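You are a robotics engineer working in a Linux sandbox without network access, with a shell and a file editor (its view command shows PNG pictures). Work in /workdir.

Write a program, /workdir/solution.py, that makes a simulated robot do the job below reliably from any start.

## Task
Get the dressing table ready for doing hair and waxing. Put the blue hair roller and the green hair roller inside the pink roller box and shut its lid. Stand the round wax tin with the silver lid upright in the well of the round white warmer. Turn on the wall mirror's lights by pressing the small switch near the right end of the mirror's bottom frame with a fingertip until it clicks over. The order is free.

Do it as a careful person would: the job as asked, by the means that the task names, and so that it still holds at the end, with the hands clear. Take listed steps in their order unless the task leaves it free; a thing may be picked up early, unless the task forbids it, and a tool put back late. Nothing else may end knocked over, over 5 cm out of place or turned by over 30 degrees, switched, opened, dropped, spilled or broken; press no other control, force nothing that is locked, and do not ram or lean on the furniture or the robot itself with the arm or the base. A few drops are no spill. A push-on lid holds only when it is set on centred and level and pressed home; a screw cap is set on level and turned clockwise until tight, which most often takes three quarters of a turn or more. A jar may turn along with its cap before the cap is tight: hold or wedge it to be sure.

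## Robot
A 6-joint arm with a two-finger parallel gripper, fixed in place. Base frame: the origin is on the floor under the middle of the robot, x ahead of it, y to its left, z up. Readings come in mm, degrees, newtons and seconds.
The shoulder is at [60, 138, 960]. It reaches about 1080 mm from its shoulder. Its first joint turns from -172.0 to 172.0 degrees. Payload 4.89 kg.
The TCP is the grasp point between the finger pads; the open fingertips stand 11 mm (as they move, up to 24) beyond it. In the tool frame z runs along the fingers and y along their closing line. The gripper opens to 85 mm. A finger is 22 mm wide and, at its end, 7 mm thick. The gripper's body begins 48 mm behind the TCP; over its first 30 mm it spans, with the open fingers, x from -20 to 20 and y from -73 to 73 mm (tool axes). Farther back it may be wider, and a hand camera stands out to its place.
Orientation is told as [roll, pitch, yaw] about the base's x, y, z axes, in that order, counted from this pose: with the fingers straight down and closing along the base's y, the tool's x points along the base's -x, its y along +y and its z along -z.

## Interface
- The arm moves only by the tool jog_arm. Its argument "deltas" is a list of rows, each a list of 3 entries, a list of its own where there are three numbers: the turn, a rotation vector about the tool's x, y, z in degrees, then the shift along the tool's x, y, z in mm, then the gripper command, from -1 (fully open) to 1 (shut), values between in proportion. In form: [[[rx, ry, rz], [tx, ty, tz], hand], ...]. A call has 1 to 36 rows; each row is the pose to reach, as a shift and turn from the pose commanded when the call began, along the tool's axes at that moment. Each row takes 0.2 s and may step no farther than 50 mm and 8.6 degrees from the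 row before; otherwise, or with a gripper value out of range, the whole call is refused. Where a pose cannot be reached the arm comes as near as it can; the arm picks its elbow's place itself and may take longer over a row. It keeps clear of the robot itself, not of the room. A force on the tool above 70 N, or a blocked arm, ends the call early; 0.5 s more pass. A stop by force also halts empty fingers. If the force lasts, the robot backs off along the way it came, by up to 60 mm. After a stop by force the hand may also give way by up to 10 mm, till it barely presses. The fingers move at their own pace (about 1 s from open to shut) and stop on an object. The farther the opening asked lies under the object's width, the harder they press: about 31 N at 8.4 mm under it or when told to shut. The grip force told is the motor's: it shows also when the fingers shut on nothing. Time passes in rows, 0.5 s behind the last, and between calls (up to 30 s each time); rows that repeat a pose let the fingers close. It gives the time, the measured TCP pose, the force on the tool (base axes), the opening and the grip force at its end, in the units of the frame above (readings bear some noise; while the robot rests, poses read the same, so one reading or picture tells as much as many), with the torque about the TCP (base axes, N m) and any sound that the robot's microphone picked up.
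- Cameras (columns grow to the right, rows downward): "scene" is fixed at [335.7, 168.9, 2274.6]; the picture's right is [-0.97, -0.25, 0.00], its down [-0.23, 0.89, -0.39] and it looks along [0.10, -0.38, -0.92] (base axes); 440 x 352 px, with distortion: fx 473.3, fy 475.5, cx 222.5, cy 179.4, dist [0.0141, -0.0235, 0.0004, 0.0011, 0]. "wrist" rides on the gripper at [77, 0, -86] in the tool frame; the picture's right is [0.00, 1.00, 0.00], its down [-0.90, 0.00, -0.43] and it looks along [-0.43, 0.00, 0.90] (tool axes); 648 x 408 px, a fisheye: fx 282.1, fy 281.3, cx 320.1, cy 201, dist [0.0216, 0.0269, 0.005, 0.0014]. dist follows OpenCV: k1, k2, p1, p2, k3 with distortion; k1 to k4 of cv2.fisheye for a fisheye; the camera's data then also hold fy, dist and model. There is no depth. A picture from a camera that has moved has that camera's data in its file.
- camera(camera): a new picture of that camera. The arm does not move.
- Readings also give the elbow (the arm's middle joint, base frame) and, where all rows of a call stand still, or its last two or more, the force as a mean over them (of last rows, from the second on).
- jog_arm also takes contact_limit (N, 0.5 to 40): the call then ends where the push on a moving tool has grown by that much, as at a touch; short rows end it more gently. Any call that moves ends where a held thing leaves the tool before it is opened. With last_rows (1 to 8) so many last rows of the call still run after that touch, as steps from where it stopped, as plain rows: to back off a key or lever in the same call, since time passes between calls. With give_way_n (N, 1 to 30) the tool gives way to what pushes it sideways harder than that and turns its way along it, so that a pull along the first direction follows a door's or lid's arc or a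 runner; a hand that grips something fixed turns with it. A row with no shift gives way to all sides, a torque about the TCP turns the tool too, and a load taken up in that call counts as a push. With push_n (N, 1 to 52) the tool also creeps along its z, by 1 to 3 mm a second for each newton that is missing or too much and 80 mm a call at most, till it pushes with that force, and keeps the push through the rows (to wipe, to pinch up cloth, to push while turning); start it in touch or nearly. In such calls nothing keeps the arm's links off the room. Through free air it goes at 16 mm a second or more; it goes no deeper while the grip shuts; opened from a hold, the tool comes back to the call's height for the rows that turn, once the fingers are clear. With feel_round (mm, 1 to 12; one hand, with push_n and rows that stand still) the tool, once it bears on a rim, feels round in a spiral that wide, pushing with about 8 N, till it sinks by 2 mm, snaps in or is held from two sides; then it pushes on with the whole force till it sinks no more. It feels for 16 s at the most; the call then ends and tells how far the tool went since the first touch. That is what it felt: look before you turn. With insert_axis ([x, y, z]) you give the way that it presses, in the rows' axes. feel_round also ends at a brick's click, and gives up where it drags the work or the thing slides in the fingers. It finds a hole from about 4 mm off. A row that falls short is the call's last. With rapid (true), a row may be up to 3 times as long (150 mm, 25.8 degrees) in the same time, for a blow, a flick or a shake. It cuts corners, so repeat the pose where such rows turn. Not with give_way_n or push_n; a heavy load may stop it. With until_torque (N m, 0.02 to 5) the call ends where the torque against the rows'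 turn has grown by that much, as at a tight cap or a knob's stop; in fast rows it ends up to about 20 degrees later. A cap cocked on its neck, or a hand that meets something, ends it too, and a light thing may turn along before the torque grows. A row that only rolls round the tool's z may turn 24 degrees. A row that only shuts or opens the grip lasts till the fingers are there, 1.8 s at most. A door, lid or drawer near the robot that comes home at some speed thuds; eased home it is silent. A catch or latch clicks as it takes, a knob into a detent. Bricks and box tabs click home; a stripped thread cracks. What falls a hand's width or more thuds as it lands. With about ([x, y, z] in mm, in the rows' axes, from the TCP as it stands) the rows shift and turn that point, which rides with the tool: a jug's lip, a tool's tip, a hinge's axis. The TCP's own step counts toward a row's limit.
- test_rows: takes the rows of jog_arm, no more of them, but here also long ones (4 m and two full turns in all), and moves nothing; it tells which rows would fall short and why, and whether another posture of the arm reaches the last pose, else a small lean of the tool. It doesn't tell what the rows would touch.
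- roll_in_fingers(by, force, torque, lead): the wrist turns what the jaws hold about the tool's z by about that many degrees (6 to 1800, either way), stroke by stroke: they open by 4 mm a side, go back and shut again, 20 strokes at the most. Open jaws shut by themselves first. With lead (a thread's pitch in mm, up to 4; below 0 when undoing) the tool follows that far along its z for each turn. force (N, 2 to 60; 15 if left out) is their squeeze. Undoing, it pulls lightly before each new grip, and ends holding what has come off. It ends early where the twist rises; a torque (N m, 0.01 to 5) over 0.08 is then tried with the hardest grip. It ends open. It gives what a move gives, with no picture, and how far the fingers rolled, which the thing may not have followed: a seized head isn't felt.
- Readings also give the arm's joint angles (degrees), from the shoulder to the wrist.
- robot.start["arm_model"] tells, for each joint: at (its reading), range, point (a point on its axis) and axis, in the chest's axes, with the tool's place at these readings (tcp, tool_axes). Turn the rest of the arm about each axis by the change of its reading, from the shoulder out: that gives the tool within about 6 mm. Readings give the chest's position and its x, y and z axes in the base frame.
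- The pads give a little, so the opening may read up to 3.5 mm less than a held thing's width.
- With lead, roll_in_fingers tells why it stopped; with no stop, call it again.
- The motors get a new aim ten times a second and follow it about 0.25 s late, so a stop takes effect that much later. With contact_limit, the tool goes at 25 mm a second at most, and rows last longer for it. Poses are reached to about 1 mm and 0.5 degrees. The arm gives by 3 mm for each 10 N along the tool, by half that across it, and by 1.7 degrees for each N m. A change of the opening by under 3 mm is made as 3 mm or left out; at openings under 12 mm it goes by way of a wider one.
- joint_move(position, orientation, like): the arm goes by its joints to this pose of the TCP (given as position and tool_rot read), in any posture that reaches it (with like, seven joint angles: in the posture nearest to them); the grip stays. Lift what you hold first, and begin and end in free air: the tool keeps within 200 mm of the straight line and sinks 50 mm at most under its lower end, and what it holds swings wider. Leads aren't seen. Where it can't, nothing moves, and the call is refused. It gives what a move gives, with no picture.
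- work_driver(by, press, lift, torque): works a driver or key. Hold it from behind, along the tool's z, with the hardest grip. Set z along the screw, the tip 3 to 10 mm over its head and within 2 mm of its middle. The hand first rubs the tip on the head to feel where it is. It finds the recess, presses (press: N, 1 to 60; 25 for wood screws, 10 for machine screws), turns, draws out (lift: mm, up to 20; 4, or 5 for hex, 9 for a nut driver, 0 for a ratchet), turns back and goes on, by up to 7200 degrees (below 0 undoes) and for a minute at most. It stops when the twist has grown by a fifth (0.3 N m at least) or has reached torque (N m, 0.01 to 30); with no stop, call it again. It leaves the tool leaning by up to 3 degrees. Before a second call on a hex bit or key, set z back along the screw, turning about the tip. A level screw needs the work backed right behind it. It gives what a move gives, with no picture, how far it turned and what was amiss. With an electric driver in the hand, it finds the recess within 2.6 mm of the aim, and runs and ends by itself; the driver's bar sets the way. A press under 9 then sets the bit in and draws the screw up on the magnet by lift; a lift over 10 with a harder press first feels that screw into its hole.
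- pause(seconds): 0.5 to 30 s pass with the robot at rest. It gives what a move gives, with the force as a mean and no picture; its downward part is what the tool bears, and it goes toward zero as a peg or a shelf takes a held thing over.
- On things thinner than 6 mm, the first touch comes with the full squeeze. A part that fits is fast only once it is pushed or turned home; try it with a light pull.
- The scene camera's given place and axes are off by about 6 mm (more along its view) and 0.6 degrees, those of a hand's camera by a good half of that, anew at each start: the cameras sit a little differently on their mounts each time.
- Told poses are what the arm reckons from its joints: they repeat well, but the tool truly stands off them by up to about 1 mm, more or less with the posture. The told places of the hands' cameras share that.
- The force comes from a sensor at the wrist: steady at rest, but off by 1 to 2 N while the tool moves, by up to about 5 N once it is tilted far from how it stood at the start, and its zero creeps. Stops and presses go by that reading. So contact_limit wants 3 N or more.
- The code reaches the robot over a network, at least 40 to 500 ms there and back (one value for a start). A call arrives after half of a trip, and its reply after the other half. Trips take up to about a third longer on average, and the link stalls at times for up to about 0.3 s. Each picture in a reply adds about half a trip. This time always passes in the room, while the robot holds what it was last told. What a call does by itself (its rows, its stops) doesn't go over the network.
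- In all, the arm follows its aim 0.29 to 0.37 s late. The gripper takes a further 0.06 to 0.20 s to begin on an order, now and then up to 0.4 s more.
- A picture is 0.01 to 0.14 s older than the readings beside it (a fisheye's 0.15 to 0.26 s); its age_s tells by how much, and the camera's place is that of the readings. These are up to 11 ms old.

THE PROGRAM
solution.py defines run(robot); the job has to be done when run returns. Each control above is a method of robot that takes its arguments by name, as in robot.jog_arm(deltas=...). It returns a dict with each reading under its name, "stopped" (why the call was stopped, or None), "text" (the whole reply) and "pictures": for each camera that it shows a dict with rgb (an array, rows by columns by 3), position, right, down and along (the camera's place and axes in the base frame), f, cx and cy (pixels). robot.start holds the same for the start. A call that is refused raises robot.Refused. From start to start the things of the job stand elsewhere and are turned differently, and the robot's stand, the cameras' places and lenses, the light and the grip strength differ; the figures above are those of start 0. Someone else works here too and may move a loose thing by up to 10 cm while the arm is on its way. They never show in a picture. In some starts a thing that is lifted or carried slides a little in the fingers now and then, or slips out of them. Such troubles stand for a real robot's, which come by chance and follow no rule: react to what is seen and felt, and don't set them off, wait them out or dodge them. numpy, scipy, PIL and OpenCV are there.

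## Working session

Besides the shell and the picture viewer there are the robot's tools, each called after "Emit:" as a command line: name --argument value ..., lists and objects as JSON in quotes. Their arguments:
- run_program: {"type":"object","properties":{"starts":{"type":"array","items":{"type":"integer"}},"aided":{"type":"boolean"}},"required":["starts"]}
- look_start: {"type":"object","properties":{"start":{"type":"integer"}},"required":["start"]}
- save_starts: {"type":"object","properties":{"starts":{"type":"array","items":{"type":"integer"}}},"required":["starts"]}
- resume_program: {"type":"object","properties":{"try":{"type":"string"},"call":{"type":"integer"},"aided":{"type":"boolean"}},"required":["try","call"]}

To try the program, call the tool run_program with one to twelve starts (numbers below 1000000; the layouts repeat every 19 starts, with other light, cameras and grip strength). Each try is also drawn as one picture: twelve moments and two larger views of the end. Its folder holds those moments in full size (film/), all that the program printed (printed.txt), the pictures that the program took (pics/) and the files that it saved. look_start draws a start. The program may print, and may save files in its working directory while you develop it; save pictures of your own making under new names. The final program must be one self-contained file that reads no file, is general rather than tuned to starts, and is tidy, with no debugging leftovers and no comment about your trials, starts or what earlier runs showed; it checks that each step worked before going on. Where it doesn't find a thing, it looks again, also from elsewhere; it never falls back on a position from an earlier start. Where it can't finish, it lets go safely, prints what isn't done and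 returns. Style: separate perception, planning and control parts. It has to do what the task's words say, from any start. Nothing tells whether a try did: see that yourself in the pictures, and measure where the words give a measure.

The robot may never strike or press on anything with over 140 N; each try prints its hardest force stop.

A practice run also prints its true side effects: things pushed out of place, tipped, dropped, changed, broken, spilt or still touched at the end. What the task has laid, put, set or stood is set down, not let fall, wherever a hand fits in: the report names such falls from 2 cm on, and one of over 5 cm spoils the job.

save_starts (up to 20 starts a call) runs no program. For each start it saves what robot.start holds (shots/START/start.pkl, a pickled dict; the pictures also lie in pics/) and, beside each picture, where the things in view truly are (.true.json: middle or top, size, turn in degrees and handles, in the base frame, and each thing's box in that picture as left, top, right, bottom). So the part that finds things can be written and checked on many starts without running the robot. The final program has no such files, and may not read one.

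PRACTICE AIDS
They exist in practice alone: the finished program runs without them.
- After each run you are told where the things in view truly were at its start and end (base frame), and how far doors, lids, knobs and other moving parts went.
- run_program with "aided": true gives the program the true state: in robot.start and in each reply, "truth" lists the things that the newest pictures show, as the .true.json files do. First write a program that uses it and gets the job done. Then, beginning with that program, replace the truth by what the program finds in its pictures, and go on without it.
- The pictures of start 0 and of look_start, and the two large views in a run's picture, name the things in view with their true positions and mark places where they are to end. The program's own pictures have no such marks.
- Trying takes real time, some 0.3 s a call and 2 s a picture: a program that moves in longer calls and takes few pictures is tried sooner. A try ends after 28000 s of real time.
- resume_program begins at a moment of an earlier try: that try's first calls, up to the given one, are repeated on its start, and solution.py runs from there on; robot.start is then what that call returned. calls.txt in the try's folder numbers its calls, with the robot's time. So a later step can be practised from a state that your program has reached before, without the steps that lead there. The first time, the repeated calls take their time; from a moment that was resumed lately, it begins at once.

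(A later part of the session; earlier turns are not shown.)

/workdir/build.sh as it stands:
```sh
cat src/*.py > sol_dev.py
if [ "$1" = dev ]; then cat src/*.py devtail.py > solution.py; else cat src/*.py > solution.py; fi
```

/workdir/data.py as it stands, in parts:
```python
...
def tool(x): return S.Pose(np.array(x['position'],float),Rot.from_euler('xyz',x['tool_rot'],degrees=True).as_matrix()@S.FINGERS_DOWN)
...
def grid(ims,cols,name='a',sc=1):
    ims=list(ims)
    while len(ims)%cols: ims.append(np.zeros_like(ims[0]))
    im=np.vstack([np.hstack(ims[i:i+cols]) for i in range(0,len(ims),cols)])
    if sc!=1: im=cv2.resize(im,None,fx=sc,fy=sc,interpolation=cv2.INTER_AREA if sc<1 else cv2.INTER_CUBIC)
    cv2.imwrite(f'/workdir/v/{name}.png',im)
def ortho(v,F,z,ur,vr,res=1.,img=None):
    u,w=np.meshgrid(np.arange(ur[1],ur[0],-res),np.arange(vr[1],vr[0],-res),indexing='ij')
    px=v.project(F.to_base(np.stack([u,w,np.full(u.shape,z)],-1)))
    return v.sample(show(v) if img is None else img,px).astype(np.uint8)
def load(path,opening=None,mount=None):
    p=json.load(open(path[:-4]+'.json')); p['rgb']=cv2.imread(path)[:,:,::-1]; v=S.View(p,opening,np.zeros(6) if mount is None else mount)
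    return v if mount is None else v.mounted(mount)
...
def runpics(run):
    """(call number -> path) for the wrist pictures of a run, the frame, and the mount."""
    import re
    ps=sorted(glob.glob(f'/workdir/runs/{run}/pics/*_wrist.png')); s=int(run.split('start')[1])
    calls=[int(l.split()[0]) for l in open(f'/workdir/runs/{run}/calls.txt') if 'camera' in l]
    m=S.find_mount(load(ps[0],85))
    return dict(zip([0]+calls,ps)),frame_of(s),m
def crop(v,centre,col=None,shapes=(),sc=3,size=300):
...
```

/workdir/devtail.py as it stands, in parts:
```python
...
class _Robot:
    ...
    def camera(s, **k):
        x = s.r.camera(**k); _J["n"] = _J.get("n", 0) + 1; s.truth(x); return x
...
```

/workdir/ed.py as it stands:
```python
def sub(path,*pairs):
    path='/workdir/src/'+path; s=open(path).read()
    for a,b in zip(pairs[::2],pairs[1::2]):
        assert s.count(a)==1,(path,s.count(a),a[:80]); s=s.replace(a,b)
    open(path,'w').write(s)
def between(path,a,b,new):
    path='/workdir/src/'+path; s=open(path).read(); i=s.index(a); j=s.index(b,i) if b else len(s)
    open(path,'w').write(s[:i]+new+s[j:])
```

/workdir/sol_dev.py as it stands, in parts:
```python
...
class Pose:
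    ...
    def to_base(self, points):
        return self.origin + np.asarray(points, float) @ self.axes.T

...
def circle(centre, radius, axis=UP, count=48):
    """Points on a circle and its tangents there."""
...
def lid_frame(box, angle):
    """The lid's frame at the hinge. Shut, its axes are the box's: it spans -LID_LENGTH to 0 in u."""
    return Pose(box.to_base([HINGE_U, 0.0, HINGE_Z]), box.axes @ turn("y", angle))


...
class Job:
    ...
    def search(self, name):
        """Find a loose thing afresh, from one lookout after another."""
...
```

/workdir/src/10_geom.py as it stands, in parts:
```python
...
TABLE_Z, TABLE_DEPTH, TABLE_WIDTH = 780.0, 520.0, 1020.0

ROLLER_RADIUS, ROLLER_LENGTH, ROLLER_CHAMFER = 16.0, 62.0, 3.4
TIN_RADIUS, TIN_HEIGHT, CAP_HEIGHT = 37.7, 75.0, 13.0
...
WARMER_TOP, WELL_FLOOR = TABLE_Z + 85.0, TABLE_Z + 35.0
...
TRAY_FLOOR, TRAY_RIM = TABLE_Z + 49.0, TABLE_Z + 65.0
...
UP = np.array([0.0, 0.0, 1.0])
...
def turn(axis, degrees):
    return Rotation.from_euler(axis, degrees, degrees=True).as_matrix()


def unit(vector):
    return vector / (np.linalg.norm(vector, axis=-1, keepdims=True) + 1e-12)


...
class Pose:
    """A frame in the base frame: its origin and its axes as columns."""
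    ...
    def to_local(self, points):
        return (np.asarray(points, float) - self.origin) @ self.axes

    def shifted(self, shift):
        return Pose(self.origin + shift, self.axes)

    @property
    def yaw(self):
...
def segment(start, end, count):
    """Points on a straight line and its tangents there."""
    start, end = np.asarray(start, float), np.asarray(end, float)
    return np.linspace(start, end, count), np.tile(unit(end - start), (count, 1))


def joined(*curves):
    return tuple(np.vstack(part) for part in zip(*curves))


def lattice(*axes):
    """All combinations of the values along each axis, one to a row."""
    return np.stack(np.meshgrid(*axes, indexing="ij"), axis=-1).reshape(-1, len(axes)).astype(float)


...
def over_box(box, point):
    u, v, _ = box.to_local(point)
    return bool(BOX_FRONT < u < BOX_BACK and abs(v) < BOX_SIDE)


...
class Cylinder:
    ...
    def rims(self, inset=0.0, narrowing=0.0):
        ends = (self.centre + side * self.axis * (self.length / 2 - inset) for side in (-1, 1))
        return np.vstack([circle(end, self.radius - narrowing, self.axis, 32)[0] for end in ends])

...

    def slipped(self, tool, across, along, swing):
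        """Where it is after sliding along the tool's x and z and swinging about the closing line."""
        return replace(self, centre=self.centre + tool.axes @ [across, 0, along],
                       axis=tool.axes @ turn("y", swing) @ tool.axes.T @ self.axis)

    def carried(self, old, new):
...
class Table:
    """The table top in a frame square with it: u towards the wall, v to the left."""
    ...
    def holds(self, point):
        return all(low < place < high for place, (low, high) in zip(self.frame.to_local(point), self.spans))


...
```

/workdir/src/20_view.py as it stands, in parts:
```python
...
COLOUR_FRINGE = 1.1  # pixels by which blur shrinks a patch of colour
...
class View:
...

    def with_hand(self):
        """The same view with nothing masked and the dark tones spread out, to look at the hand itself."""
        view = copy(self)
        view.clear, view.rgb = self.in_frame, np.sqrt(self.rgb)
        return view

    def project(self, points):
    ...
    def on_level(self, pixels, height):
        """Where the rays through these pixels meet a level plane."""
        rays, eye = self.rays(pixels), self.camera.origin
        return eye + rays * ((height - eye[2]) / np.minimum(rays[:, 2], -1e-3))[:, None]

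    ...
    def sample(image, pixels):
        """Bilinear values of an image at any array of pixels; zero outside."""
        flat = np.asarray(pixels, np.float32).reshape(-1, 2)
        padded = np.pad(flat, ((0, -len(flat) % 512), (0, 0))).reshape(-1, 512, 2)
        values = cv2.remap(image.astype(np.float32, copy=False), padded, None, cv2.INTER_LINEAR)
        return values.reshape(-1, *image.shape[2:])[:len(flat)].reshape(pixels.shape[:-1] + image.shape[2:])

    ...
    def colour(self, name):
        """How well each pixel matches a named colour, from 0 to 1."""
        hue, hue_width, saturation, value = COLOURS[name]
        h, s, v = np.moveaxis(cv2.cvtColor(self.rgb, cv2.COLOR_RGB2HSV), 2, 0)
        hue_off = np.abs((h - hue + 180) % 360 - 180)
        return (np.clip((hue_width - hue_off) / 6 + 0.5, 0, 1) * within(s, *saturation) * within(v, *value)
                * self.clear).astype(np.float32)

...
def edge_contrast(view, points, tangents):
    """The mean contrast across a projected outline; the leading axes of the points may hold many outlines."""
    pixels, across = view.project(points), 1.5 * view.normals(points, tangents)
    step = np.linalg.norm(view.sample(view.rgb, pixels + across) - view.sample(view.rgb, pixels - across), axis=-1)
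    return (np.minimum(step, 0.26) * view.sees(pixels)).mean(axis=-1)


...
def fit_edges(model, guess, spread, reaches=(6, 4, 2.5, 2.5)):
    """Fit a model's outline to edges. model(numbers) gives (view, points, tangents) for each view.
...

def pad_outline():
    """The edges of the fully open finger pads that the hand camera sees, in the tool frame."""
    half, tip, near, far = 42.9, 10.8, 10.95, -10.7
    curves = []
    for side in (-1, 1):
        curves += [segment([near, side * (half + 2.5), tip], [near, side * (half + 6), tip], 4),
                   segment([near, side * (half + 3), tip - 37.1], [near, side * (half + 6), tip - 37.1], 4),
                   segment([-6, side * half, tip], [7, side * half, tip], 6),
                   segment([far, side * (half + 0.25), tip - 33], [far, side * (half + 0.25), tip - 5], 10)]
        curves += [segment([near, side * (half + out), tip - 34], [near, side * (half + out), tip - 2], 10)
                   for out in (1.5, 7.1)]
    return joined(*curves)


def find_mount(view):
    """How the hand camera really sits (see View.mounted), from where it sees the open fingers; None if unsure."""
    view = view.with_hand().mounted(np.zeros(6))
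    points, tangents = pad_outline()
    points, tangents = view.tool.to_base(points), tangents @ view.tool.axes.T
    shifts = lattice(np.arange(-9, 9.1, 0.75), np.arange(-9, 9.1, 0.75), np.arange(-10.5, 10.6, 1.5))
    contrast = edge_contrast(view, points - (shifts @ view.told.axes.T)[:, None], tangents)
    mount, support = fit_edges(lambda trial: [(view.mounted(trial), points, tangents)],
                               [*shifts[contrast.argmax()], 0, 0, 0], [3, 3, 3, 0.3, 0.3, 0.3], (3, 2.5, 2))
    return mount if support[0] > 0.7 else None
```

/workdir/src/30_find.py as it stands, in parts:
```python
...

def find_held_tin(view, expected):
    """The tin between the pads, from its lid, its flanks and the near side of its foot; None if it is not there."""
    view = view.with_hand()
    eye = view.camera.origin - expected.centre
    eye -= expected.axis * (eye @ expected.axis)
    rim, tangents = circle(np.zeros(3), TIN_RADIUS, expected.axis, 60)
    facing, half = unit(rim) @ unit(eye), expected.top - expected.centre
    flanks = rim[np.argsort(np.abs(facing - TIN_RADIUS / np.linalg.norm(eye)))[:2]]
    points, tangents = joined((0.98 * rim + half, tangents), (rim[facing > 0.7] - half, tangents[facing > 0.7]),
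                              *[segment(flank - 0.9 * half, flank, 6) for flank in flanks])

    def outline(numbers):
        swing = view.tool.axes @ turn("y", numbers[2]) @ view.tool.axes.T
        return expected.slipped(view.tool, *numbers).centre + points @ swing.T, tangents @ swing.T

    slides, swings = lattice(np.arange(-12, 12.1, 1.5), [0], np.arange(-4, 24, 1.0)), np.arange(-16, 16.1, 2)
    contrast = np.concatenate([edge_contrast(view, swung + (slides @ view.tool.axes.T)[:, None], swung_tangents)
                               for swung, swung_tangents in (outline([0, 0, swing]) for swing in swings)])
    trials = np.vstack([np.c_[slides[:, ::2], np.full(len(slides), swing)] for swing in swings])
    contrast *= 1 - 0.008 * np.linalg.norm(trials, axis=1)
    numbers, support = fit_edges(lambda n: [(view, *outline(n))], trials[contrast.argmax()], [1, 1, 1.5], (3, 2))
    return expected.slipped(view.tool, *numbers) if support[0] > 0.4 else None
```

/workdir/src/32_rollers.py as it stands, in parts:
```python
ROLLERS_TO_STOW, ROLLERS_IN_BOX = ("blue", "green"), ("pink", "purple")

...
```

View /workdir/v/a.png

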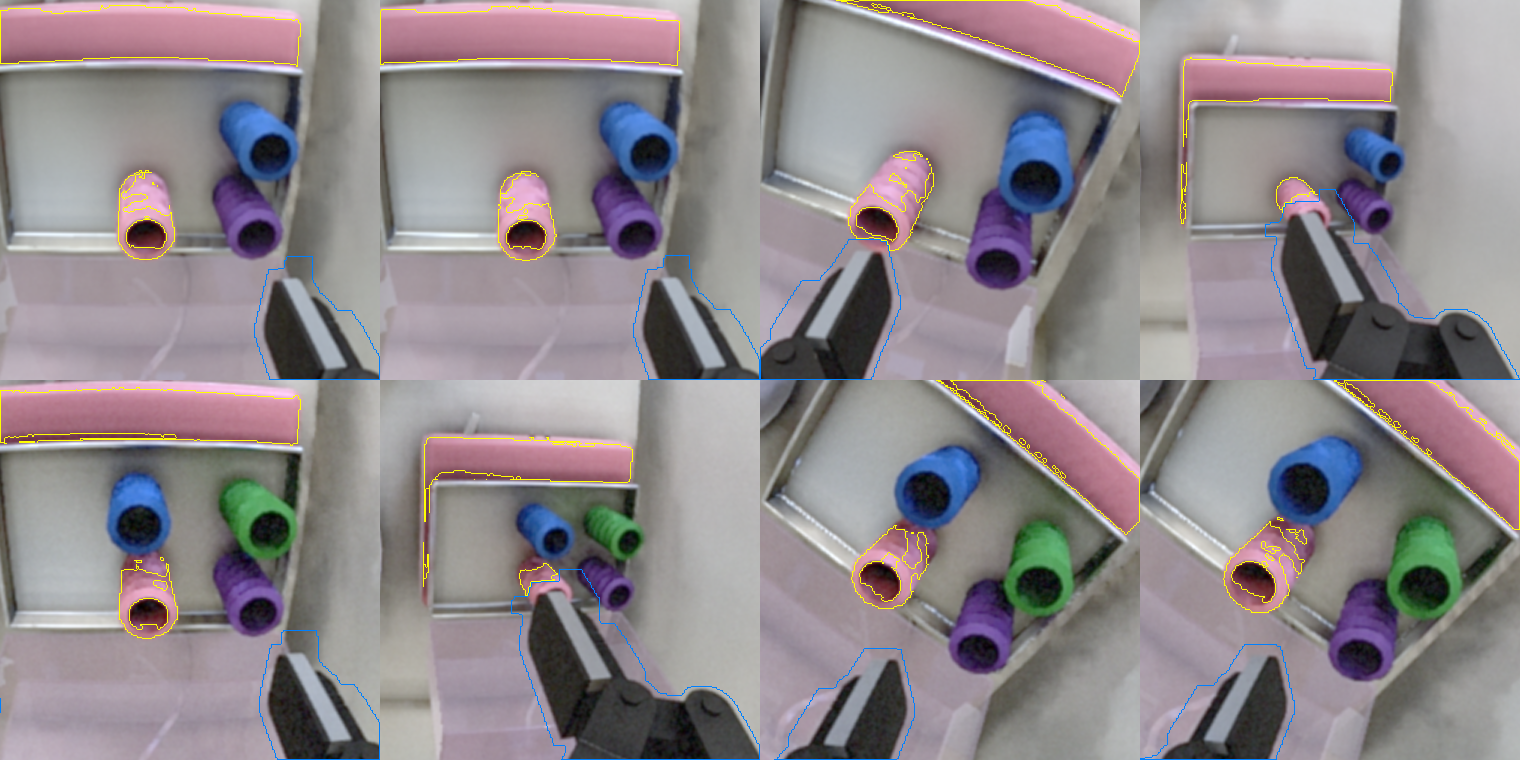

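```bash
cd /workdir; cat > t12.py <<'E'
from data import *
ims=[]
P,F,m=runpics('010_start4')
for c,pt in ((53,(-24,60)),(53,(23,0)),(63,(-24,60)),(94,(23,60))):
    v=load(P[c],85,m)
    ims.append(ortho(v,F,891,(pt[0]-25,pt[0]+25),(pt[1]-25,pt[1]+25),1/7.))
for c in (47,68,73,78):
    v=load(P[c],31,m); im=crop(v.with_hand(),v.tool.origin+[0,0,-10],None,[],sc=1.7,size=350); ims.append(im)
grid(ims,4)
v=load(P[53],85,m)
hsv=cv2.cvtColor(v.rgb,cv2.COLOR_RGB2HSV)
for z in (835,845,855,865,875,885): 
    p=v.project(F.to_base([23-16,0,z])); print(z,v.sample(hsv,p[None])[0].round(2))
for r in range(6,20):
    pts=S.circle(F.to_base([23,0,891]),r)[0]; print(r,np.median(v.sample(hsv,v.project(pts)),axis=0).round(2))
print(v.sample(hsv,v.project(S.lid_frame(F,100).to_base([[-20,0,0],[-60,0,20],[-100,30,40],[-10,-60,10]]))).round(2))
E
python t12.py; grep -n "TRUE\|held" runs/010_start4/log.txt | cut -c1-170 | head -40
```

```text
835 [226.25   0.9    0.42]
845 [306.75   0.58   0.31]
855 [313.46   0.53   0.54]
865 [314.25   0.48   0.69]
875 [337.02   0.58   0.64]
885 [334.32   0.52   1.  ]
6 [3.3949e+02 7.7000e-01 1.7000e-01]
7 [3.3981e+02 7.5000e-01 1.7000e-01]
8 [3.3989e+02 7.4000e-01 1.9000e-01]
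9 [3.4999e+02 8.1000e-01 2.8000e-01]
10 [348.51   0.68   0.51]
11 [343.74   0.57   0.75]
12 [344.21   0.51   0.92]
13 [344.55   0.49   1.05]
14 [345.99   0.47   1.06]
15 [341.99   0.44   0.94]
16 [337.07   0.37   0.73]
17 [3.3394e+02 2.2000e-01 7.0000e-01]
18 [3.3069e+02 1.9000e-01 6.8000e-01]
19 [3.2515e+02 1.7000e-01 6.8000e-01]
[[3.3733e+02 1.8000e-01 6.8000e-01]
 [2.9998e+02 1.8000e-01 6.0000e-01]
 [3.0400e+02 1.3000e-01 7.2000e-01]
 [3.3359e+02 1.7000e-01 6.8000e-01]]
1:[  0.0 c0]    TRUE roller [-135, 62, 811] t0; roller [-288, -111, 811] t0; ax tin [-206, -130, 816] t0
2:[  3.7 c2]    TRUE in lid [-206, -130, 848] t0; roller [23, -1, 860] t0; roller [23, 60, 860] t0; er box [-17, 0, 812] t0; warmer [13, -210, 822] t0
26:[ 32.7 c11]    TRUE roller [-26, 58, 891] t0
27:[ 32.7 c11] find_held_roller blue -> [-24.7, 58.3, 889.8] tilt 1 
32:[ 46.3 c17]    TRUE roller [-26, 58, 860] t0
71:[ 89.9 c32]    TRUE roller [-26, 59, 891] t0
72:[ 89.9 c32] find_held_roller blue -> [-27.5, 59.5, 890.6] tilt 7 
77:[103.1 c38]    TRUE roller [-27, -6, 860] t0
100:[130.3 c47]    TRUE roller [-22, 60, 891] t2
101:[130.3 c47] find_held_roller green -> [-22.8, 60.2, 891.0] tilt 2 
106:[144.0 c53]    TRUE roller [-24, 59, 860] t0
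145:[186.2 c68]    TRUE roller [-19, 53, 874] t1
146:[186.2 c68] find_held_roller green -> [-23.6, 48.6, 860.1] tilt 16 
153:[197.9 c73]    TRUE roller [-14, 54, 902] t18
154:[197.9 c73] find_held_roller green -> [-21.0, 53.9, 872.8] tilt 7 
161:[210.8 c78]    TRUE roller [-17, 47, 920] t24
162:[210.8 c78] find_held_roller green -> [-23.4, 52.8, 888.1] tilt 1 
169:[226.0 c83]    TRUE roller [-24, 59, 891] t1
170:[226.0 c83] find_held_roller green -> [-19.8, 63.9, 853.1] tilt 24 
220:[313.4 c115]    jog [-70.1, -180.5, 939.5] w 65.2 0.0 F [-0.3, 0.0, 0.4] stopped in row 10: the held thing left the tool; the commanded pose is now the measured one 
221:[319.6 c119]    TRUE ax tin [-132, -142, 816] t0; in lid [-132, -142, 848] t0
229:[335.7 c126]    TRUE ax tin [11, -211, 916] t0; in lid [11, -211, 948] t0
230:[335.7 c126] find_held_tin -> [11.5, -210.3, 917.5] tilt 0 (0.3s)
236:[349.5 c132]    TRUE ax tin [11, -212, 851] t0; in lid [11, -212, 883] t0; warmer [13, -211, 822] t0
```

View /workdir/v/a.png

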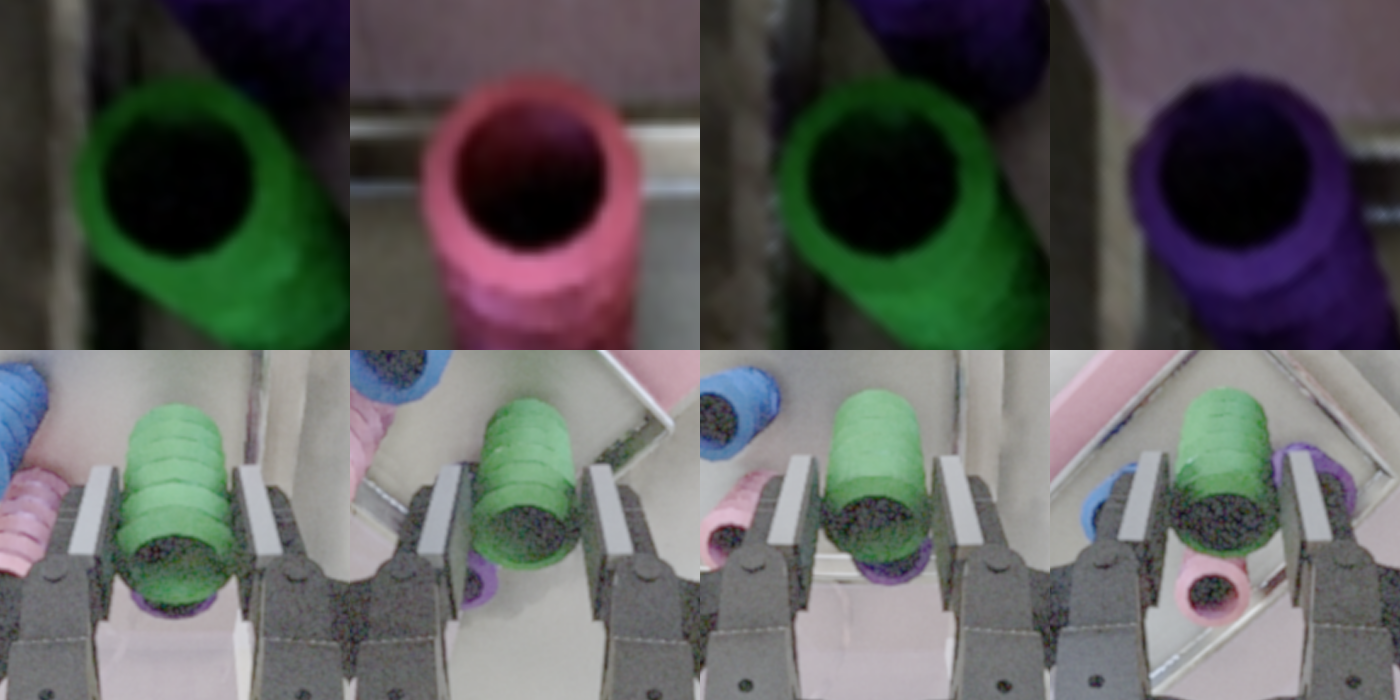

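```bash
cd /workdir; cat > e1.py <<'E'
from ed import *
sub('10_geom.py','ROLLER_RADIUS, ROLLER_LENGTH, ROLLER_CHAMFER = 16.0, 62.0, 3.4','ROLLER_RADIUS, ROLLER_LENGTH, ROLLER_CHAMFER, BORE_RADIUS = 16.0, 62.0, 3.4, 10.7',
'''    def shifted(self, shift):
        return Pose(self.origin + shift, self.axes)

''','',
'''    def slipped(self, tool, across, along, swing):
        """Where it is after sliding along the tool's x and z and swinging about the closing line."""
        return replace(self, centre=self.centre + tool.axes @ [across, 0, along],
                       axis=tool.axes @ turn("y", swing) @ tool.axes.T @ self.axis)
''','''    def slipped(self, axes, across, along, swing):
        """Where it is after sliding along the first and the last of three axes and swinging about the middle one."""
        return replace(self, centre=self.centre + axes @ [across, 0, along], axis=axes @ turn("y", swing) @ axes.T @ self.axis)

    def edges(self, eye, mouth):
        """Its outline as seen from an eye, with a ring of some radius on the end that faces the eye."""
        sight = eye - self.centre
        aside = sight - self.axis * (sight @ self.axis)
        rim, tangents = circle(np.zeros(3), self.radius - 0.6, self.axis, 36)
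        facing = unit(rim) @ unit(aside) - self.radius / np.linalg.norm(aside)
        half = self.axis * self.length / 2
        flanks = rim[(facing > 0) != np.roll(facing > 0, 1)]
        curves = [segment(self.centre + flank - 0.8 * half, self.centre + flank + 0.8 * half, 9) for flank in flanks]
        for end in (-half, half):
            slant = unit(sight - end) @ unit(end)
            shown = facing < 0 if slant > 0 else facing > 0.2
            curves.append((self.centre + end + rim[shown], tangents[shown]))
            if slant > 0.25:
                curves.append(circle(self.centre + end, mouth, self.axis, 36))
        return joined(*curves)
''')
sub('20_view.py','''    def with_hand(self):
        """The same view with nothing masked and the dark tones spread out, to look at the hand itself."""
        view = copy(self)
        view.clear, view.rgb = self.in_frame, np.sqrt(self.rgb)
        return view
''','''    def brightened(self, with_hand=False):
        """The same view with the dark tones spread out, and with nothing masked if the hand is to be seen."""
        view = copy(self)
        view.clear, view.rgb = self.in_frame if with_hand else self.clear, np.sqrt(self.rgb)
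        return view
''','view.with_hand().mounted','view.brightened(with_hand=True).mounted',
'''           "mauve"''','''           "rose": (332, 26, (0.27, 0.80), (0.45, 3.0)),
           "mauve"''',
'''def pad_outline():''','''def snapped(view, thing, mouth, axes, slides, swings=(0,)):
    """Slide and swing a cylinder (see Cylinder.slipped) onto its edges. Gives it and the share of them found."""
    eye, shifts = view.camera.origin, slides @ axes[:, ::2].T
    contrast = []
    for swing in swings:
        points, tangents = thing.slipped(axes, 0, 0, swing).edges(eye, mouth)
        nearness = 1 - 0.005 * np.hypot(np.linalg.norm(slides, axis=1), swing / 2)
        contrast.append(edge_contrast(view, points + shifts[:, None], tangents) * nearness)
    swing, slide = np.unravel_index(np.argmax(contrast), np.shape(contrast))
    rough = thing.slipped(axes, *slides[slide], swings[swing])
    points, tangents = rough.edges(eye, mouth)

    def model(numbers):
        spin = axes @ turn("y", numbers[2]) @ axes.T
        return [(view, rough.slipped(axes, *numbers).centre + (points - rough.centre) @ spin.T, tangents @ spin.T)]

    numbers, support = fit_edges(model, np.zeros(3), [1.5, 1.5, 2.0], (3, 2))
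    return rough.slipped(axes, *numbers), support[0]


def pad_outline():''')
between('30_find.py','def find_held_tin',None,'''def find_held_tin(view, expected):
    """The tin between the pads, where it can only have slid or swung; None if it is not seen there."""
    tin, support = snapped(view.brightened(with_hand=True), expected, TIN_RADIUS - 0.6, view.tool.axes,
                           lattice(np.arange(-12, 12.1, 1.5), np.arange(-4, 24, 1.0)), np.arange(-16, 16.1, 2))
    return tin if support > 0.4 else None


''')
between('32_rollers.py','ROLLERS_TO_STOW, ROLLERS_IN_BOX',None,'''ROLLERS_TO_STOW, ROLLERS_IN_BOX = ("blue", "green"), ("rose", "purple")


@dataclass
class Patch:
    """A patch of colour in a picture, told by how far it extends in each of many directions."""
    view: View
    pixels: np.ndarray
    directions: np.ndarray
    extents: np.ndarray

    def place(self, height):
        return self.view.on_level([self.pixels.mean(axis=0)], height)[0]

    def misses(self, roller):
        outline = np.vstack([roller.rims(inset=ROLLER_CHAMFER), roller.rims(narrowing=ROLLER_CHAMFER)])
        return (self.view.project(outline) @ self.directions.T).max(axis=0) - self.extents - COLOUR_FRINGE

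    def fitted(self, shape, guesses, spread):
        """The roller, of those that shape(numbers) gives, whose outline matches the patch best."""
        def residuals(numbers, guess):
            return np.r_[self.misses(shape(numbers)), (numbers - guess) / spread]

        fits = [least_squares(residuals, guess, args=(np.array(guess),), loss="soft_l1", x_scale=spread, max_nfev=12)
                for guess in guesses]
        return shape(min(fits, key=lambda fit: fit.cost).x)

    def overlap(self, roller):
        """How well the patch and a roller's flank cover each other, from 0 to 1."""
        view, skin = self.view, roller.skin()
        painted, outline = (np.zeros(view.clear.shape, np.uint8) for _ in range(2))
        painted[self.pixels[:, 1], self.pixels[:, 0]] = 1
        cv2.fillConvexPoly(outline, cv2.convexHull(view.project(skin).round().astype(np.int32)), 1)
        covered = outline[self.pixels[:, 1], self.pixels[:, 0]].mean()
        cv2.fillConvexPoly(painted, cv2.convexHull(self.pixels.astype(np.int32)), 1)
        return covered * (painted & outline & view.clear).sum() / max((outline & view.clear).sum(), 1)


def find_patches(view, colour, share):
    """The largest patches of a colour of whose outline at least this share is not cut off by the hand or the border."""
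    mask = (view.colour(colour) > 0.5).astype(np.uint8)
    _, labels, stats, _ = cv2.connectedComponentsWithStats(cv2.dilate(mask, np.ones((3, 3), np.uint8)))
    inner = cv2.erode(view.clear.astype(np.uint8), np.ones((5, 5), np.uint8), borderValue=0) > 0
    directions = circle(np.zeros(3), 1.0, count=32)[0][:, :2]
    patches = []
    for label in 1 + np.argsort(-stats[1:, cv2.CC_STAT_AREA])[:4]:
        if stats[label, cv2.CC_STAT_AREA] < 80:
            break
        pixels = np.argwhere(mask & (labels == label))[:, ::-1]
        along = pixels @ directions.T
        cut = ~inner[pixels[:, 1], pixels[:, 0]]
        extents = along.max(axis=0)
        free = along[cut].max(axis=0, initial=-np.inf) < extents - 1.0
        if free.mean() >= share:
            patches.append(Patch(view, pixels, directions[free], extents[free]))
    return patches


def roller_at(centre, heading=0.0, tilt=0.0):
    axis = turn("z", heading) @ turn("y", tilt) @ UP
    return Cylinder(np.array(centre, float), axis, ROLLER_RADIUS, ROLLER_LENGTH)


def standing_rollers(patch, box, floors):
    for floor in floors:
        place = patch.place(floor + ROLLER_LENGTH / 2)
        if over_box(box, place) == (floor > TABLE_Z):
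            yield patch.fitted(lambda n: roller_at([*n, place[2]]), [place[:2]], [100, 100])


def lying_rollers(patch, box, floors):
    for floor in floors:
        place = patch.place(floor + ROLLER_RADIUS)
        if over_box(box, place) == (floor > TABLE_Z):
            yield patch.fitted(lambda n: roller_at([*n[:2], place[2]], n[2], 90),
                               [[*place[:2], heading] for heading in (0, 60, 120)], [100, 100, 500])


def leaning_rollers(patch, box, floors):
    roller = patch.fitted(lambda n: roller_at(n[:3], *n[3:]),
                          [[*patch.place(TABLE_Z + 45), heading, 55] for heading in range(0, 360, 90)], [100, 100, 30, 500, 100])
    highest_support = TRAY_RIM if over_box(box, roller.centre) else WELL_FLOOR
    if min(floors) - 8 < roller.rims()[:, 2].min() < highest_support + 5:
        yield roller


def find_roller(view, colour, table, box, share):
    """The roller of this colour, wherever it rests on the table or the box; None if unseen."""
    loose = colour in ROLLERS_TO_STOW
    patches = [patch for patch in find_patches(view, colour, share) if table.holds(patch.place(TABLE_Z + ROLLER_LENGTH / 2))]
    bright, slides = view.brightened(), lattice(*[np.arange(-9, 9.1, 1.5)] * 2)
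    best, best_merit = None, 0.4
    for rollers, swings, credit in ((standing_rollers, (0,), 1.0), (lying_rollers, (-8, -4, 0, 4, 8), 0.95), (leaning_rollers, (0,), 0.8)):
        for patch in patches:
            for rough in rollers(patch, box, (TABLE_Z, TRAY_FLOOR) if loose else (TRAY_FLOOR,)):
                if patch.overlap(rough) > 0.4:
                    roller, support = snapped(bright, rough, BORE_RADIUS, turn("x", 90), slides, swings)
                    merit = credit * support * patch.overlap(roller)
                    if DBG: print("   ",colour,rollers.__name__,box.to_local(roller.centre).round(),round(support,2),round(patch.overlap(roller),2))
                    if merit > best_merit:
                        best, best_merit = roller, merit
        if best_merit > 0.65 or not loose:
            break
    return best


def find_held_roller(view, colour, expected):
    """The roller between the pads, where it can only have slid or swung; None if it is not seen there."""
    for patch in find_patches(view, colour, 0.2)[:1]:
        roller, support = snapped(view.brightened(with_hand=True), expected, BORE_RADIUS, view.tool.axes,
                                  lattice(np.arange(-15, 15.1, 1.5), np.arange(-9, 21.1, 1.5)), np.arange(-45, 46, 3))
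        if DBG: print("   held",round(support,2),round(patch.overlap(roller),2))
        if support > 0.5 and patch.overlap(roller) > 0.55:
            return roller
    return None


DBG=0
''')
E
python e1.py && sh build.sh dev && cat > t8.py <<'E'
from data import *
import time
ims=[];S.DBG=1
def pr(F,r): return None if r is None else (F.to_local(r.centre).round().tolist(),round(float(np.degrees(np.arccos(abs(r.axis[2]))))))
for run,cs in (('010_start2',(2,23,34,38)),('010_start4',(53,57,63,92,94))):
    P,F,m=runpics(run); T=S.Table(F,-317,127)
    for c in cs:
        v=load(P[c],85,m); t=time.time(); R={k:S.find_roller(v,k,T,F,0.7) for k in ('blue','green','rose','purple')}
        print(c,round(time.time()-t,1))
for c,z in ((47,28.5),(68,40),(73,38),(78,38),(83,35)):
    v=load(P[c],31,m); e=S.roller_at(v.tool.origin-[0,0,z]); t=time.time(); r=S.find_held_roller(v,'green',e); print(c,pr(F,r),round(time.time()-t,1))
    ims.append(crop(v,v.tool.origin,'green',[r] if r else [],sc=1.4))
grid(ims,5)
E
python t8.py
```

```text
    blue standing_rollers [-281.    2.  811.] 0.91 0.78
    green standing_rollers [-190.  -38.  811.] 1.0 0.8
    rose standing_rollers [ 25.  -1. 860.] 0.71 0.95
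2 0.2
    blue standing_rollers [-23.  59. 860.] 0.89 0.97
    rose standing_rollers [ 24.  -2. 860.] 0.83 0.92
    purple standing_rollers [ 24.  58. 860.] 0.72 0.79
23 0.3
    blue standing_rollers [-23.  60. 860.] 0.82 0.9
    rose standing_rollers [ 25.  -2. 860.] 0.85 0.95
    purple standing_rollers [ 24.  59. 860.] 0.82 0.88
34 0.3
    blue standing_rollers [-23.  61. 860.] 0.74 0.88
    green standing_rollers [-190.  -38.  811.] 0.9 0.77
    purple standing_rollers [ 24.  59. 860.] 0.77 0.87
38 0.2
    blue standing_rollers [-27.  -6. 860.] 0.98 0.93
    green standing_rollers [-25.  60. 860.] 0.91 0.94
    rose standing_rollers [ 23.  -1. 860.] 0.92 0.86
    purple standing_rollers [ 23.  59. 860.] 0.87 0.84
53 0.3
    blue standing_rollers [-28.  -6. 860.] 0.9 0.91
    green standing_rollers [-25.  60. 860.] 0.82 0.87
57 0.2
    blue standing_rollers [-27.  -7. 860.] 0.89 0.91
    green standing_rollers [-25.  59. 860.] 0.86 0.95
    rose standing_rollers [ 23.  -1. 860.] 0.91 0.83
    purple standing_rollers [ 23.  59. 860.] 0.78 0.81
63 0.4
    blue standing_rollers [-27.  -6. 860.] 0.82 0.89
    green standing_rollers [-25.  59. 860.] 0.94 0.95
    rose standing_rollers [ 22.  -1. 860.] 0.93 0.84
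    purple standing_rollers [ 22.  59. 860.] 0.89 0.71
92 0.4
    blue standing_rollers [-26.  -7. 860.] 0.9 0.92
    green standing_rollers [-24.  58. 860.] 0.9 0.94
    rose standing_rollers [ 23.  -2. 860.] 0.8 0.84
    purple standing_rollers [ 23.  59. 860.] 0.71 0.83
94 0.5
   held 0.84 0.78
47 ([-25.0, 59.0, 898.0], 3) 0.5
   held 0.76 0.66
68 ([-17.0, 53.0, 873.0], 1) 0.6
   held 0.7 0.64
73 ([-17.0, 53.0, 917.0], 12) 0.6
   held 0.56 0.45
78 None 0.5
   held 0.72 0.68
83 ([-23.0, 59.0, 891.0], 2) 0.5
```

```bash
cd /workdir; cat > t13.py <<'E'
from data import *
import re
def held(run):
    L=open(f'runs/{run}/log.txt').read().split('\n'); out=[]
    for a,b in zip(L,L[1:]):
        if 'find_held_roller' in b and 'TRUE' in a:
            c=int(re.search(r'c(\d+)',b).group(1)); m=re.search(r'roller \[(.*?)\] t(\d+)',a)
            out.append((c,b.split('find_held_roller ')[1].split()[0],np.array(eval(m.group(1)),float),int(m.group(2))))
    return out
if __name__=='__main__':
    ims=[];S.DBG=0
    for s in range(1,7):
        run=f'010_start{s}'; P,F,m=runpics(run)
        for c,col,p,t in held(run):
            v=load(P[c],31,m); true=S.roller_at(F.to_base(p)); loc=v.tool.to_local(true.centre)
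            e=S.roller_at(v.tool.origin-[0,0,np.clip(loc[2],28,38)]); r=S.find_held_roller(v,col,e)
            print(s,c,col,loc.round(),t,None if r is None else (v.tool.to_local(r.centre)-loc).round(1),None if r is None else round(np.degrees(np.arccos(r.axis[2]))))
            if len(ims)<10 and t<3 and (s,c) in ((1,11),(2,11),(3,11),(4,11),(4,47),(5,11),(6,11),(4,83),(4,68)) or len(ims)<2:
                b=v.brightened(True); im=crop(b,v.tool.origin+[0,0,-14],None,[],sc=1.9,size=360); q0=v.project(v.tool.origin+[0,0,-14])
                for q in v.project(true.edges(v.camera.origin,10.7)[0]): cv2.circle(im,tuple(int(x) for x in ((q-q0)*1.9+180).round()),1,(0,0,255),-1)
                ims.append(im)
    grid(ims[:8],4)
E
python t13.py
```

```text
1 11 blue [ 1.  1. 28.] 0 [-0.8 -0.8 -0.1] 2
1 28 blue [ 4.  1. 28.] 13 [ 1.4 -0.6 -6. ] 16
1 43 green [ 0.  1. 28.] 0 [-1.5 -0.9  0.7] 2
2 11 blue [ 2.  1. 29.] 1 [ 2.4 -0.4 -9. ] 4
2 28 blue [ 4.  1. 28.] 1 [ 0.1 -0.6 -3.7] 4
2 49 blue [ 3.  1. 29.] 1 [-5.1 -0.8  5.6] 1
2 64 green [ 1.  1. 28.] 1 [ 1.4 -1.4 -6. ] 4
2 87 green [ 2.  1. 29.] 0 [-4.5 -0.4 -5.7] 9
2 114 green [ 5. -0. 30.] 2 [-1.7  0.2 -0.5] 0
3 11 blue [-1. -1. 28.] 0 [ 3.2  0.9 -4.8] 4
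3 26 green [-0. -0. 28.] 0 [0.2 0.3 0.5] 2
4 11 blue [ 2.  1. 28.] 0 [-1.3 -0.6 -1.5] 3
4 32 blue [ 1.  0. 28.] 0 [-2.1 -0.  -0.3] 2
4 47 green [-2.  1. 29.] 2 [ 2.5 -0.7 -6.7] 3
4 68 green [-8.  1. 46.] 1 [ 2.6 -0.8  0.6] 5
4 73 green [-9.  1. 46.] 18 [  6.9  -1.2 -13.1] 12
4 78 green [-8.  1. 46.] 24 None None
4 83 green [-8.  0. 45.] 1 [-1.1 -0.6  0.2] 2
5 11 blue [ 6. -0. 28.] 0 [-0.9  0.3 -1.6] 4
5 26 green [ 1. -0. 28.] 0 [-3.9  0.5  5.7] 0
6 11 blue [-4.  1. 27.] 3 [ 2.8 -0.5 -5.2] 1
6 36 blue [-8.  1. 40.] 1 [-1.1 -0.7  3.8] 2
6 51 green [-3.  1. 29.] 0 [-3.3 -1.6  5.7] 0
```

View /workdir/v/a.png

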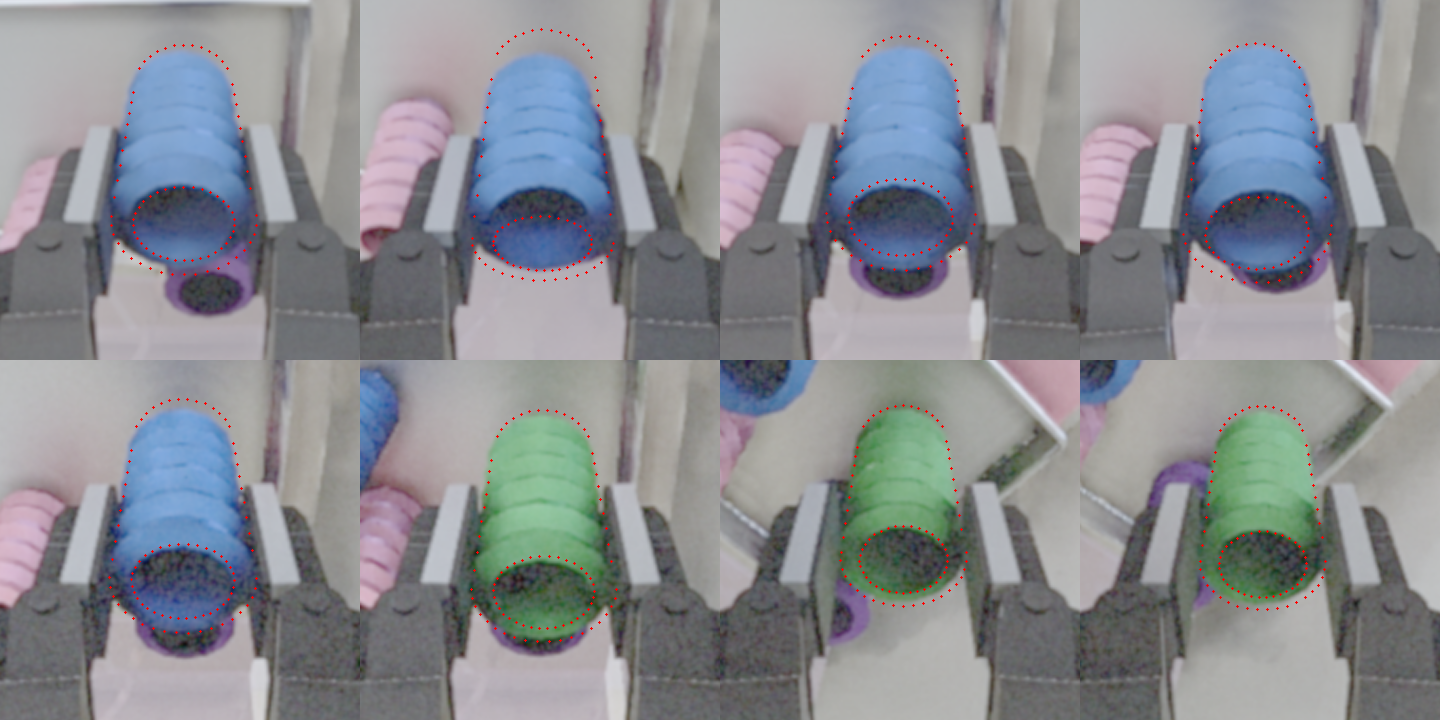

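```bash
cd /workdir; cat > t14.py <<'E'
from data import *
from t13 import held
from multiprocessing import Pool
D=[]
for s in range(1,7):
    run=f'010_start{s}'; P,F,m=runpics(run)
    ms=[x for x in (S.find_mount(load(P[c],85)) for c in sorted(P)[:3]) if x is not None]; m=np.median(ms,axis=0)
    for c,col,p,t in held(run):
        v=load(P[c],31,m); D.append((s,c,col,v,v.tool.to_local(F.to_base(p)),t))
def mk(R,ins,nar,bore):
    def edges(self,eye,mouth):
        sight = eye - self.centre
        aside = sight - self.axis * (sight @ self.axis)
        rim, tangents = S.circle(np.zeros(3), 1, self.axis, 36)
        facing = rim @ S.unit(aside) - self.radius / np.linalg.norm(aside)
        half = self.axis * self.length / 2
        a=np.arccos(min(1,self.radius/np.linalg.norm(aside))); e1=S.unit(aside); e2=np.cross(self.axis,e1)
        flanks=[R*(np.cos(a)*e1+k*np.sin(a)*e2) for k in (-1,1)]
        curves = [S.segment(self.centre + flank - 0.8 * half, self.centre + flank + 0.8 * half, 9) for flank in flanks]
        for end in (-half, half):
            slant = S.unit(sight - end) @ S.unit(end)
            shown = facing < 0 if slant > 0 else facing > 0.2
            curves.append((self.centre + end*(1-ins/31) + (16-nar)*rim[shown], tangents[shown]))
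            if slant > 0.25: curves.append(S.circle(self.centre + end, bore, self.axis, 36))
        return S.joined(*curves)
    return edges
def ev(par,verbose=False):
    S.Cylinder.edges=mk(*par); E=[]
    for s,c,col,v,loc,t in D:
        e=S.roller_at(v.tool.origin-[0,0,np.clip(loc[2],28,38)])
        r,sup=S.snapped(v.brightened(True),e,0,v.tool.axes,S.lattice(np.arange(-15,15.1,1.5),np.arange(-9,21.1,1.5)),np.arange(-45,46,3))
        d=v.tool.to_local(r.centre)-loc; E.append([d[0],d[2],np.degrees(np.arccos(r.axis[2]))-t,sup])
        if verbose: print(s,c,np.round(E[-1],1))
    E=np.array(E); return par,np.median(E,0).round(2),np.abs(E).mean(0).round(2),np.abs(E).max(0).round(1)
if __name__=='__main__':
    import os; print(os.cpu_count())
    pars=[(R,i,n,b) for R in (15.6,16.1) for i,n in ((2.5,0),(3.4,0),(4.5,0),(1.7,1.2)) for b in (10.4,11)]
    with Pool(4) as p:
        for r in p.map(ev,pars): print(*r)
E
OMP_NUM_THREADS=1 python t14.py
```

```text
2
(15.6, 2.5, 0, 10.4) [-1.21 -0.34  2.08  0.76] [2.75 2.54 4.69 0.74] [15.5 10.7 16.7  0.9]
(15.6, 2.5, 0, 11) [-2.48  1.39  0.68  0.85] [2.35 2.04 2.55 0.82] [ 5.3  5.5 11.2  0.9]
(15.6, 3.4, 0, 10.4) [-0.53 -1.42  2.38  0.82] [3.28 3.82 5.7  0.8 ] [15.1 13.6 27.4  1. ]
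(15.6, 3.4, 0, 11) [-1.32 -0.03  0.9   0.86] [1.67 1.11 2.88 0.83] [ 6.3  5.1 14.9  1. ]
(15.6, 4.5, 0, 10.4) [ 0.82 -3.79  2.78  0.74] [3.73 5.51 6.48 0.74] [14.6 11.7 29.1  0.9]
(15.6, 4.5, 0, 11) [ 0.5  -3.05  1.33  0.74] [2.1  3.71 4.32 0.73] [12.2 11.7 29.1  0.9]
(15.6, 1.7, 1.2, 10.4) [ 0.12 -2.04  1.63  0.84] [2.02 2.86 5.29 0.8 ] [ 9.  10.  27.4  1. ]
(15.6, 1.7, 1.2, 11) [-0.92 -0.19  0.51  0.88] [1.18 1.34 2.3  0.85] [ 3.7  8.4 12.1  1. ]
(16.1, 2.5, 0, 10.4) [-1.87 -0.82  4.4   0.69] [4.64 3.81 8.84 0.71] [14.3 16.9 27.2  0.9]
(16.1, 2.5, 0, 11) [-2.63  1.96  0.54  0.86] [3.4  2.65 2.6  0.83] [16.3 11.8 11.8  1. ]
(16.1, 3.4, 0, 10.4) [-0.5  -1.6   2.43  0.78] [3.69 4.12 6.39 0.78] [15.2 14.7 25.8  0.9]
(16.1, 3.4, 0, 11) [-1.88  0.41  0.98  0.83] [3.86 2.92 5.45 0.8 ] [15.4 14.9 25.8  1. ]
(16.1, 4.5, 0, 10.4) [ 0.72 -3.34  2.74  0.76] [4.08 5.72 6.97 0.75] [14.6 13.4 27.6  0.9]
(16.1, 4.5, 0, 11) [ 0.43 -3.45  1.65  0.69] [3.17 4.81 4.78 0.71] [14.3 11.9 27.6  0.8]
(16.1, 1.7, 1.2, 10.4) [ 0.05 -2.03  1.86  0.81] [2.82 3.68 6.16 0.8 ] [13.4 16.1 27.9  0.9]
(16.1, 1.7, 1.2, 11) [-1.22 -0.02  0.62  0.84] [2.81 2.08 5.03 0.83] [11.1 13.  28.5  0.9]
```

```bash
cd /workdir; cat > t15.py <<'E'
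from t14 import *
pars=[(R,i,i,b) for R in (15.2,15.6) for i in (1.3,1.6) for b in (11,11.4)]
with Pool(2) as p:
    for r in p.map(ev,pars): print(*r)
ev((15.6,1.5,1.5,11.2),True)
E
OMP_NUM_THREADS=1 python t15.py
```

```text
(15.2, 1.3, 1.3, 11) [-0.76 -0.11  0.1   0.86] [1.07 1.21 1.24 0.84] [ 3.2 12.4 12.1  0.9]
(15.2, 1.3, 1.3, 11.4) [-1.25  0.99  0.09  0.8 ] [1.66 1.98 0.94 0.78] [ 4.8 13.4  9.5  0.9]
(15.2, 1.6, 1.6, 11) [ 0.05 -1.29  0.2   0.83] [1.1  2.43 1.55 0.81] [ 5.3 14.5 11.9  0.9]
(15.2, 1.6, 1.6, 11.4) [-0.06 -1.72  0.03  0.73] [1.3  2.28 1.02 0.74] [ 4.8 13.9 10.5  0.9]
(15.6, 1.3, 1.3, 11) [-1.15  0.38  0.24  0.88] [1.4  1.49 2.   0.84] [ 3.8 10.6 12.2  1. ]
(15.6, 1.3, 1.3, 11.4) [-1.44  1.26  0.24  0.85] [1.68 2.06 1.12 0.83] [ 3.8 11.  10.   0.9]
(15.6, 1.6, 1.6, 11) [-0.19 -0.99  0.13  0.84] [1.4  1.48 2.94 0.81] [ 6.4  5.2 28.   0.9]
(15.6, 1.6, 1.6, 11.4) [-0.13 -0.76  0.01  0.76] [1.26 1.41 1.37 0.75] [ 4.7  3.7 11.4  0.9]
1 11 [-0.3  0.7  0.   0.8]
1 28 [-1.2  0.2 -0.4  0.7]
1 43 [-0.9  1.2  0.   0.9]
2 11 [-1.8 -0.2 -0.6  0.8]
2 28 [-0.6 -1.1 -0.2  0.8]
2 49 [-1.6  0.4 -0.7  0.8]
2 64 [-3.9 -3.9 10.6  0.6]
2 87 [-0.9 -1.6  0.4  0.8]
2 114 [-1.3  0.2 -0.1  0.9]
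3 11 [0.9 0.4 0.2 0.8]
3 26 [0.4 1.4 0.4 0.9]
4 11 [-1.4 -0.2  0.2  0.9]
4 32 [-1.3 -0.4  0.1  0.9]
4 47 [ 1.9 -4.4 -1.8  0.8]
4 68 [-0.1 -0.1 -0.2  0.8]
4 73 [ 1.7 -2.3 -1.2  0.8]
4 78 [-0.9 -0.1 -0.5  0.9]
4 83 [-0.1 -0.1 -0.6  0.9]
5 11 [-0.8  0.   0.6  1. ]
5 26 [-0.7  0.5  0.2  0.8]
6 11 [0.6 0.2 0.3 0.8]
6 36 [1.6 0.  0.  0.8]
6 51 [0.4 0.  0.4 0.8]
```

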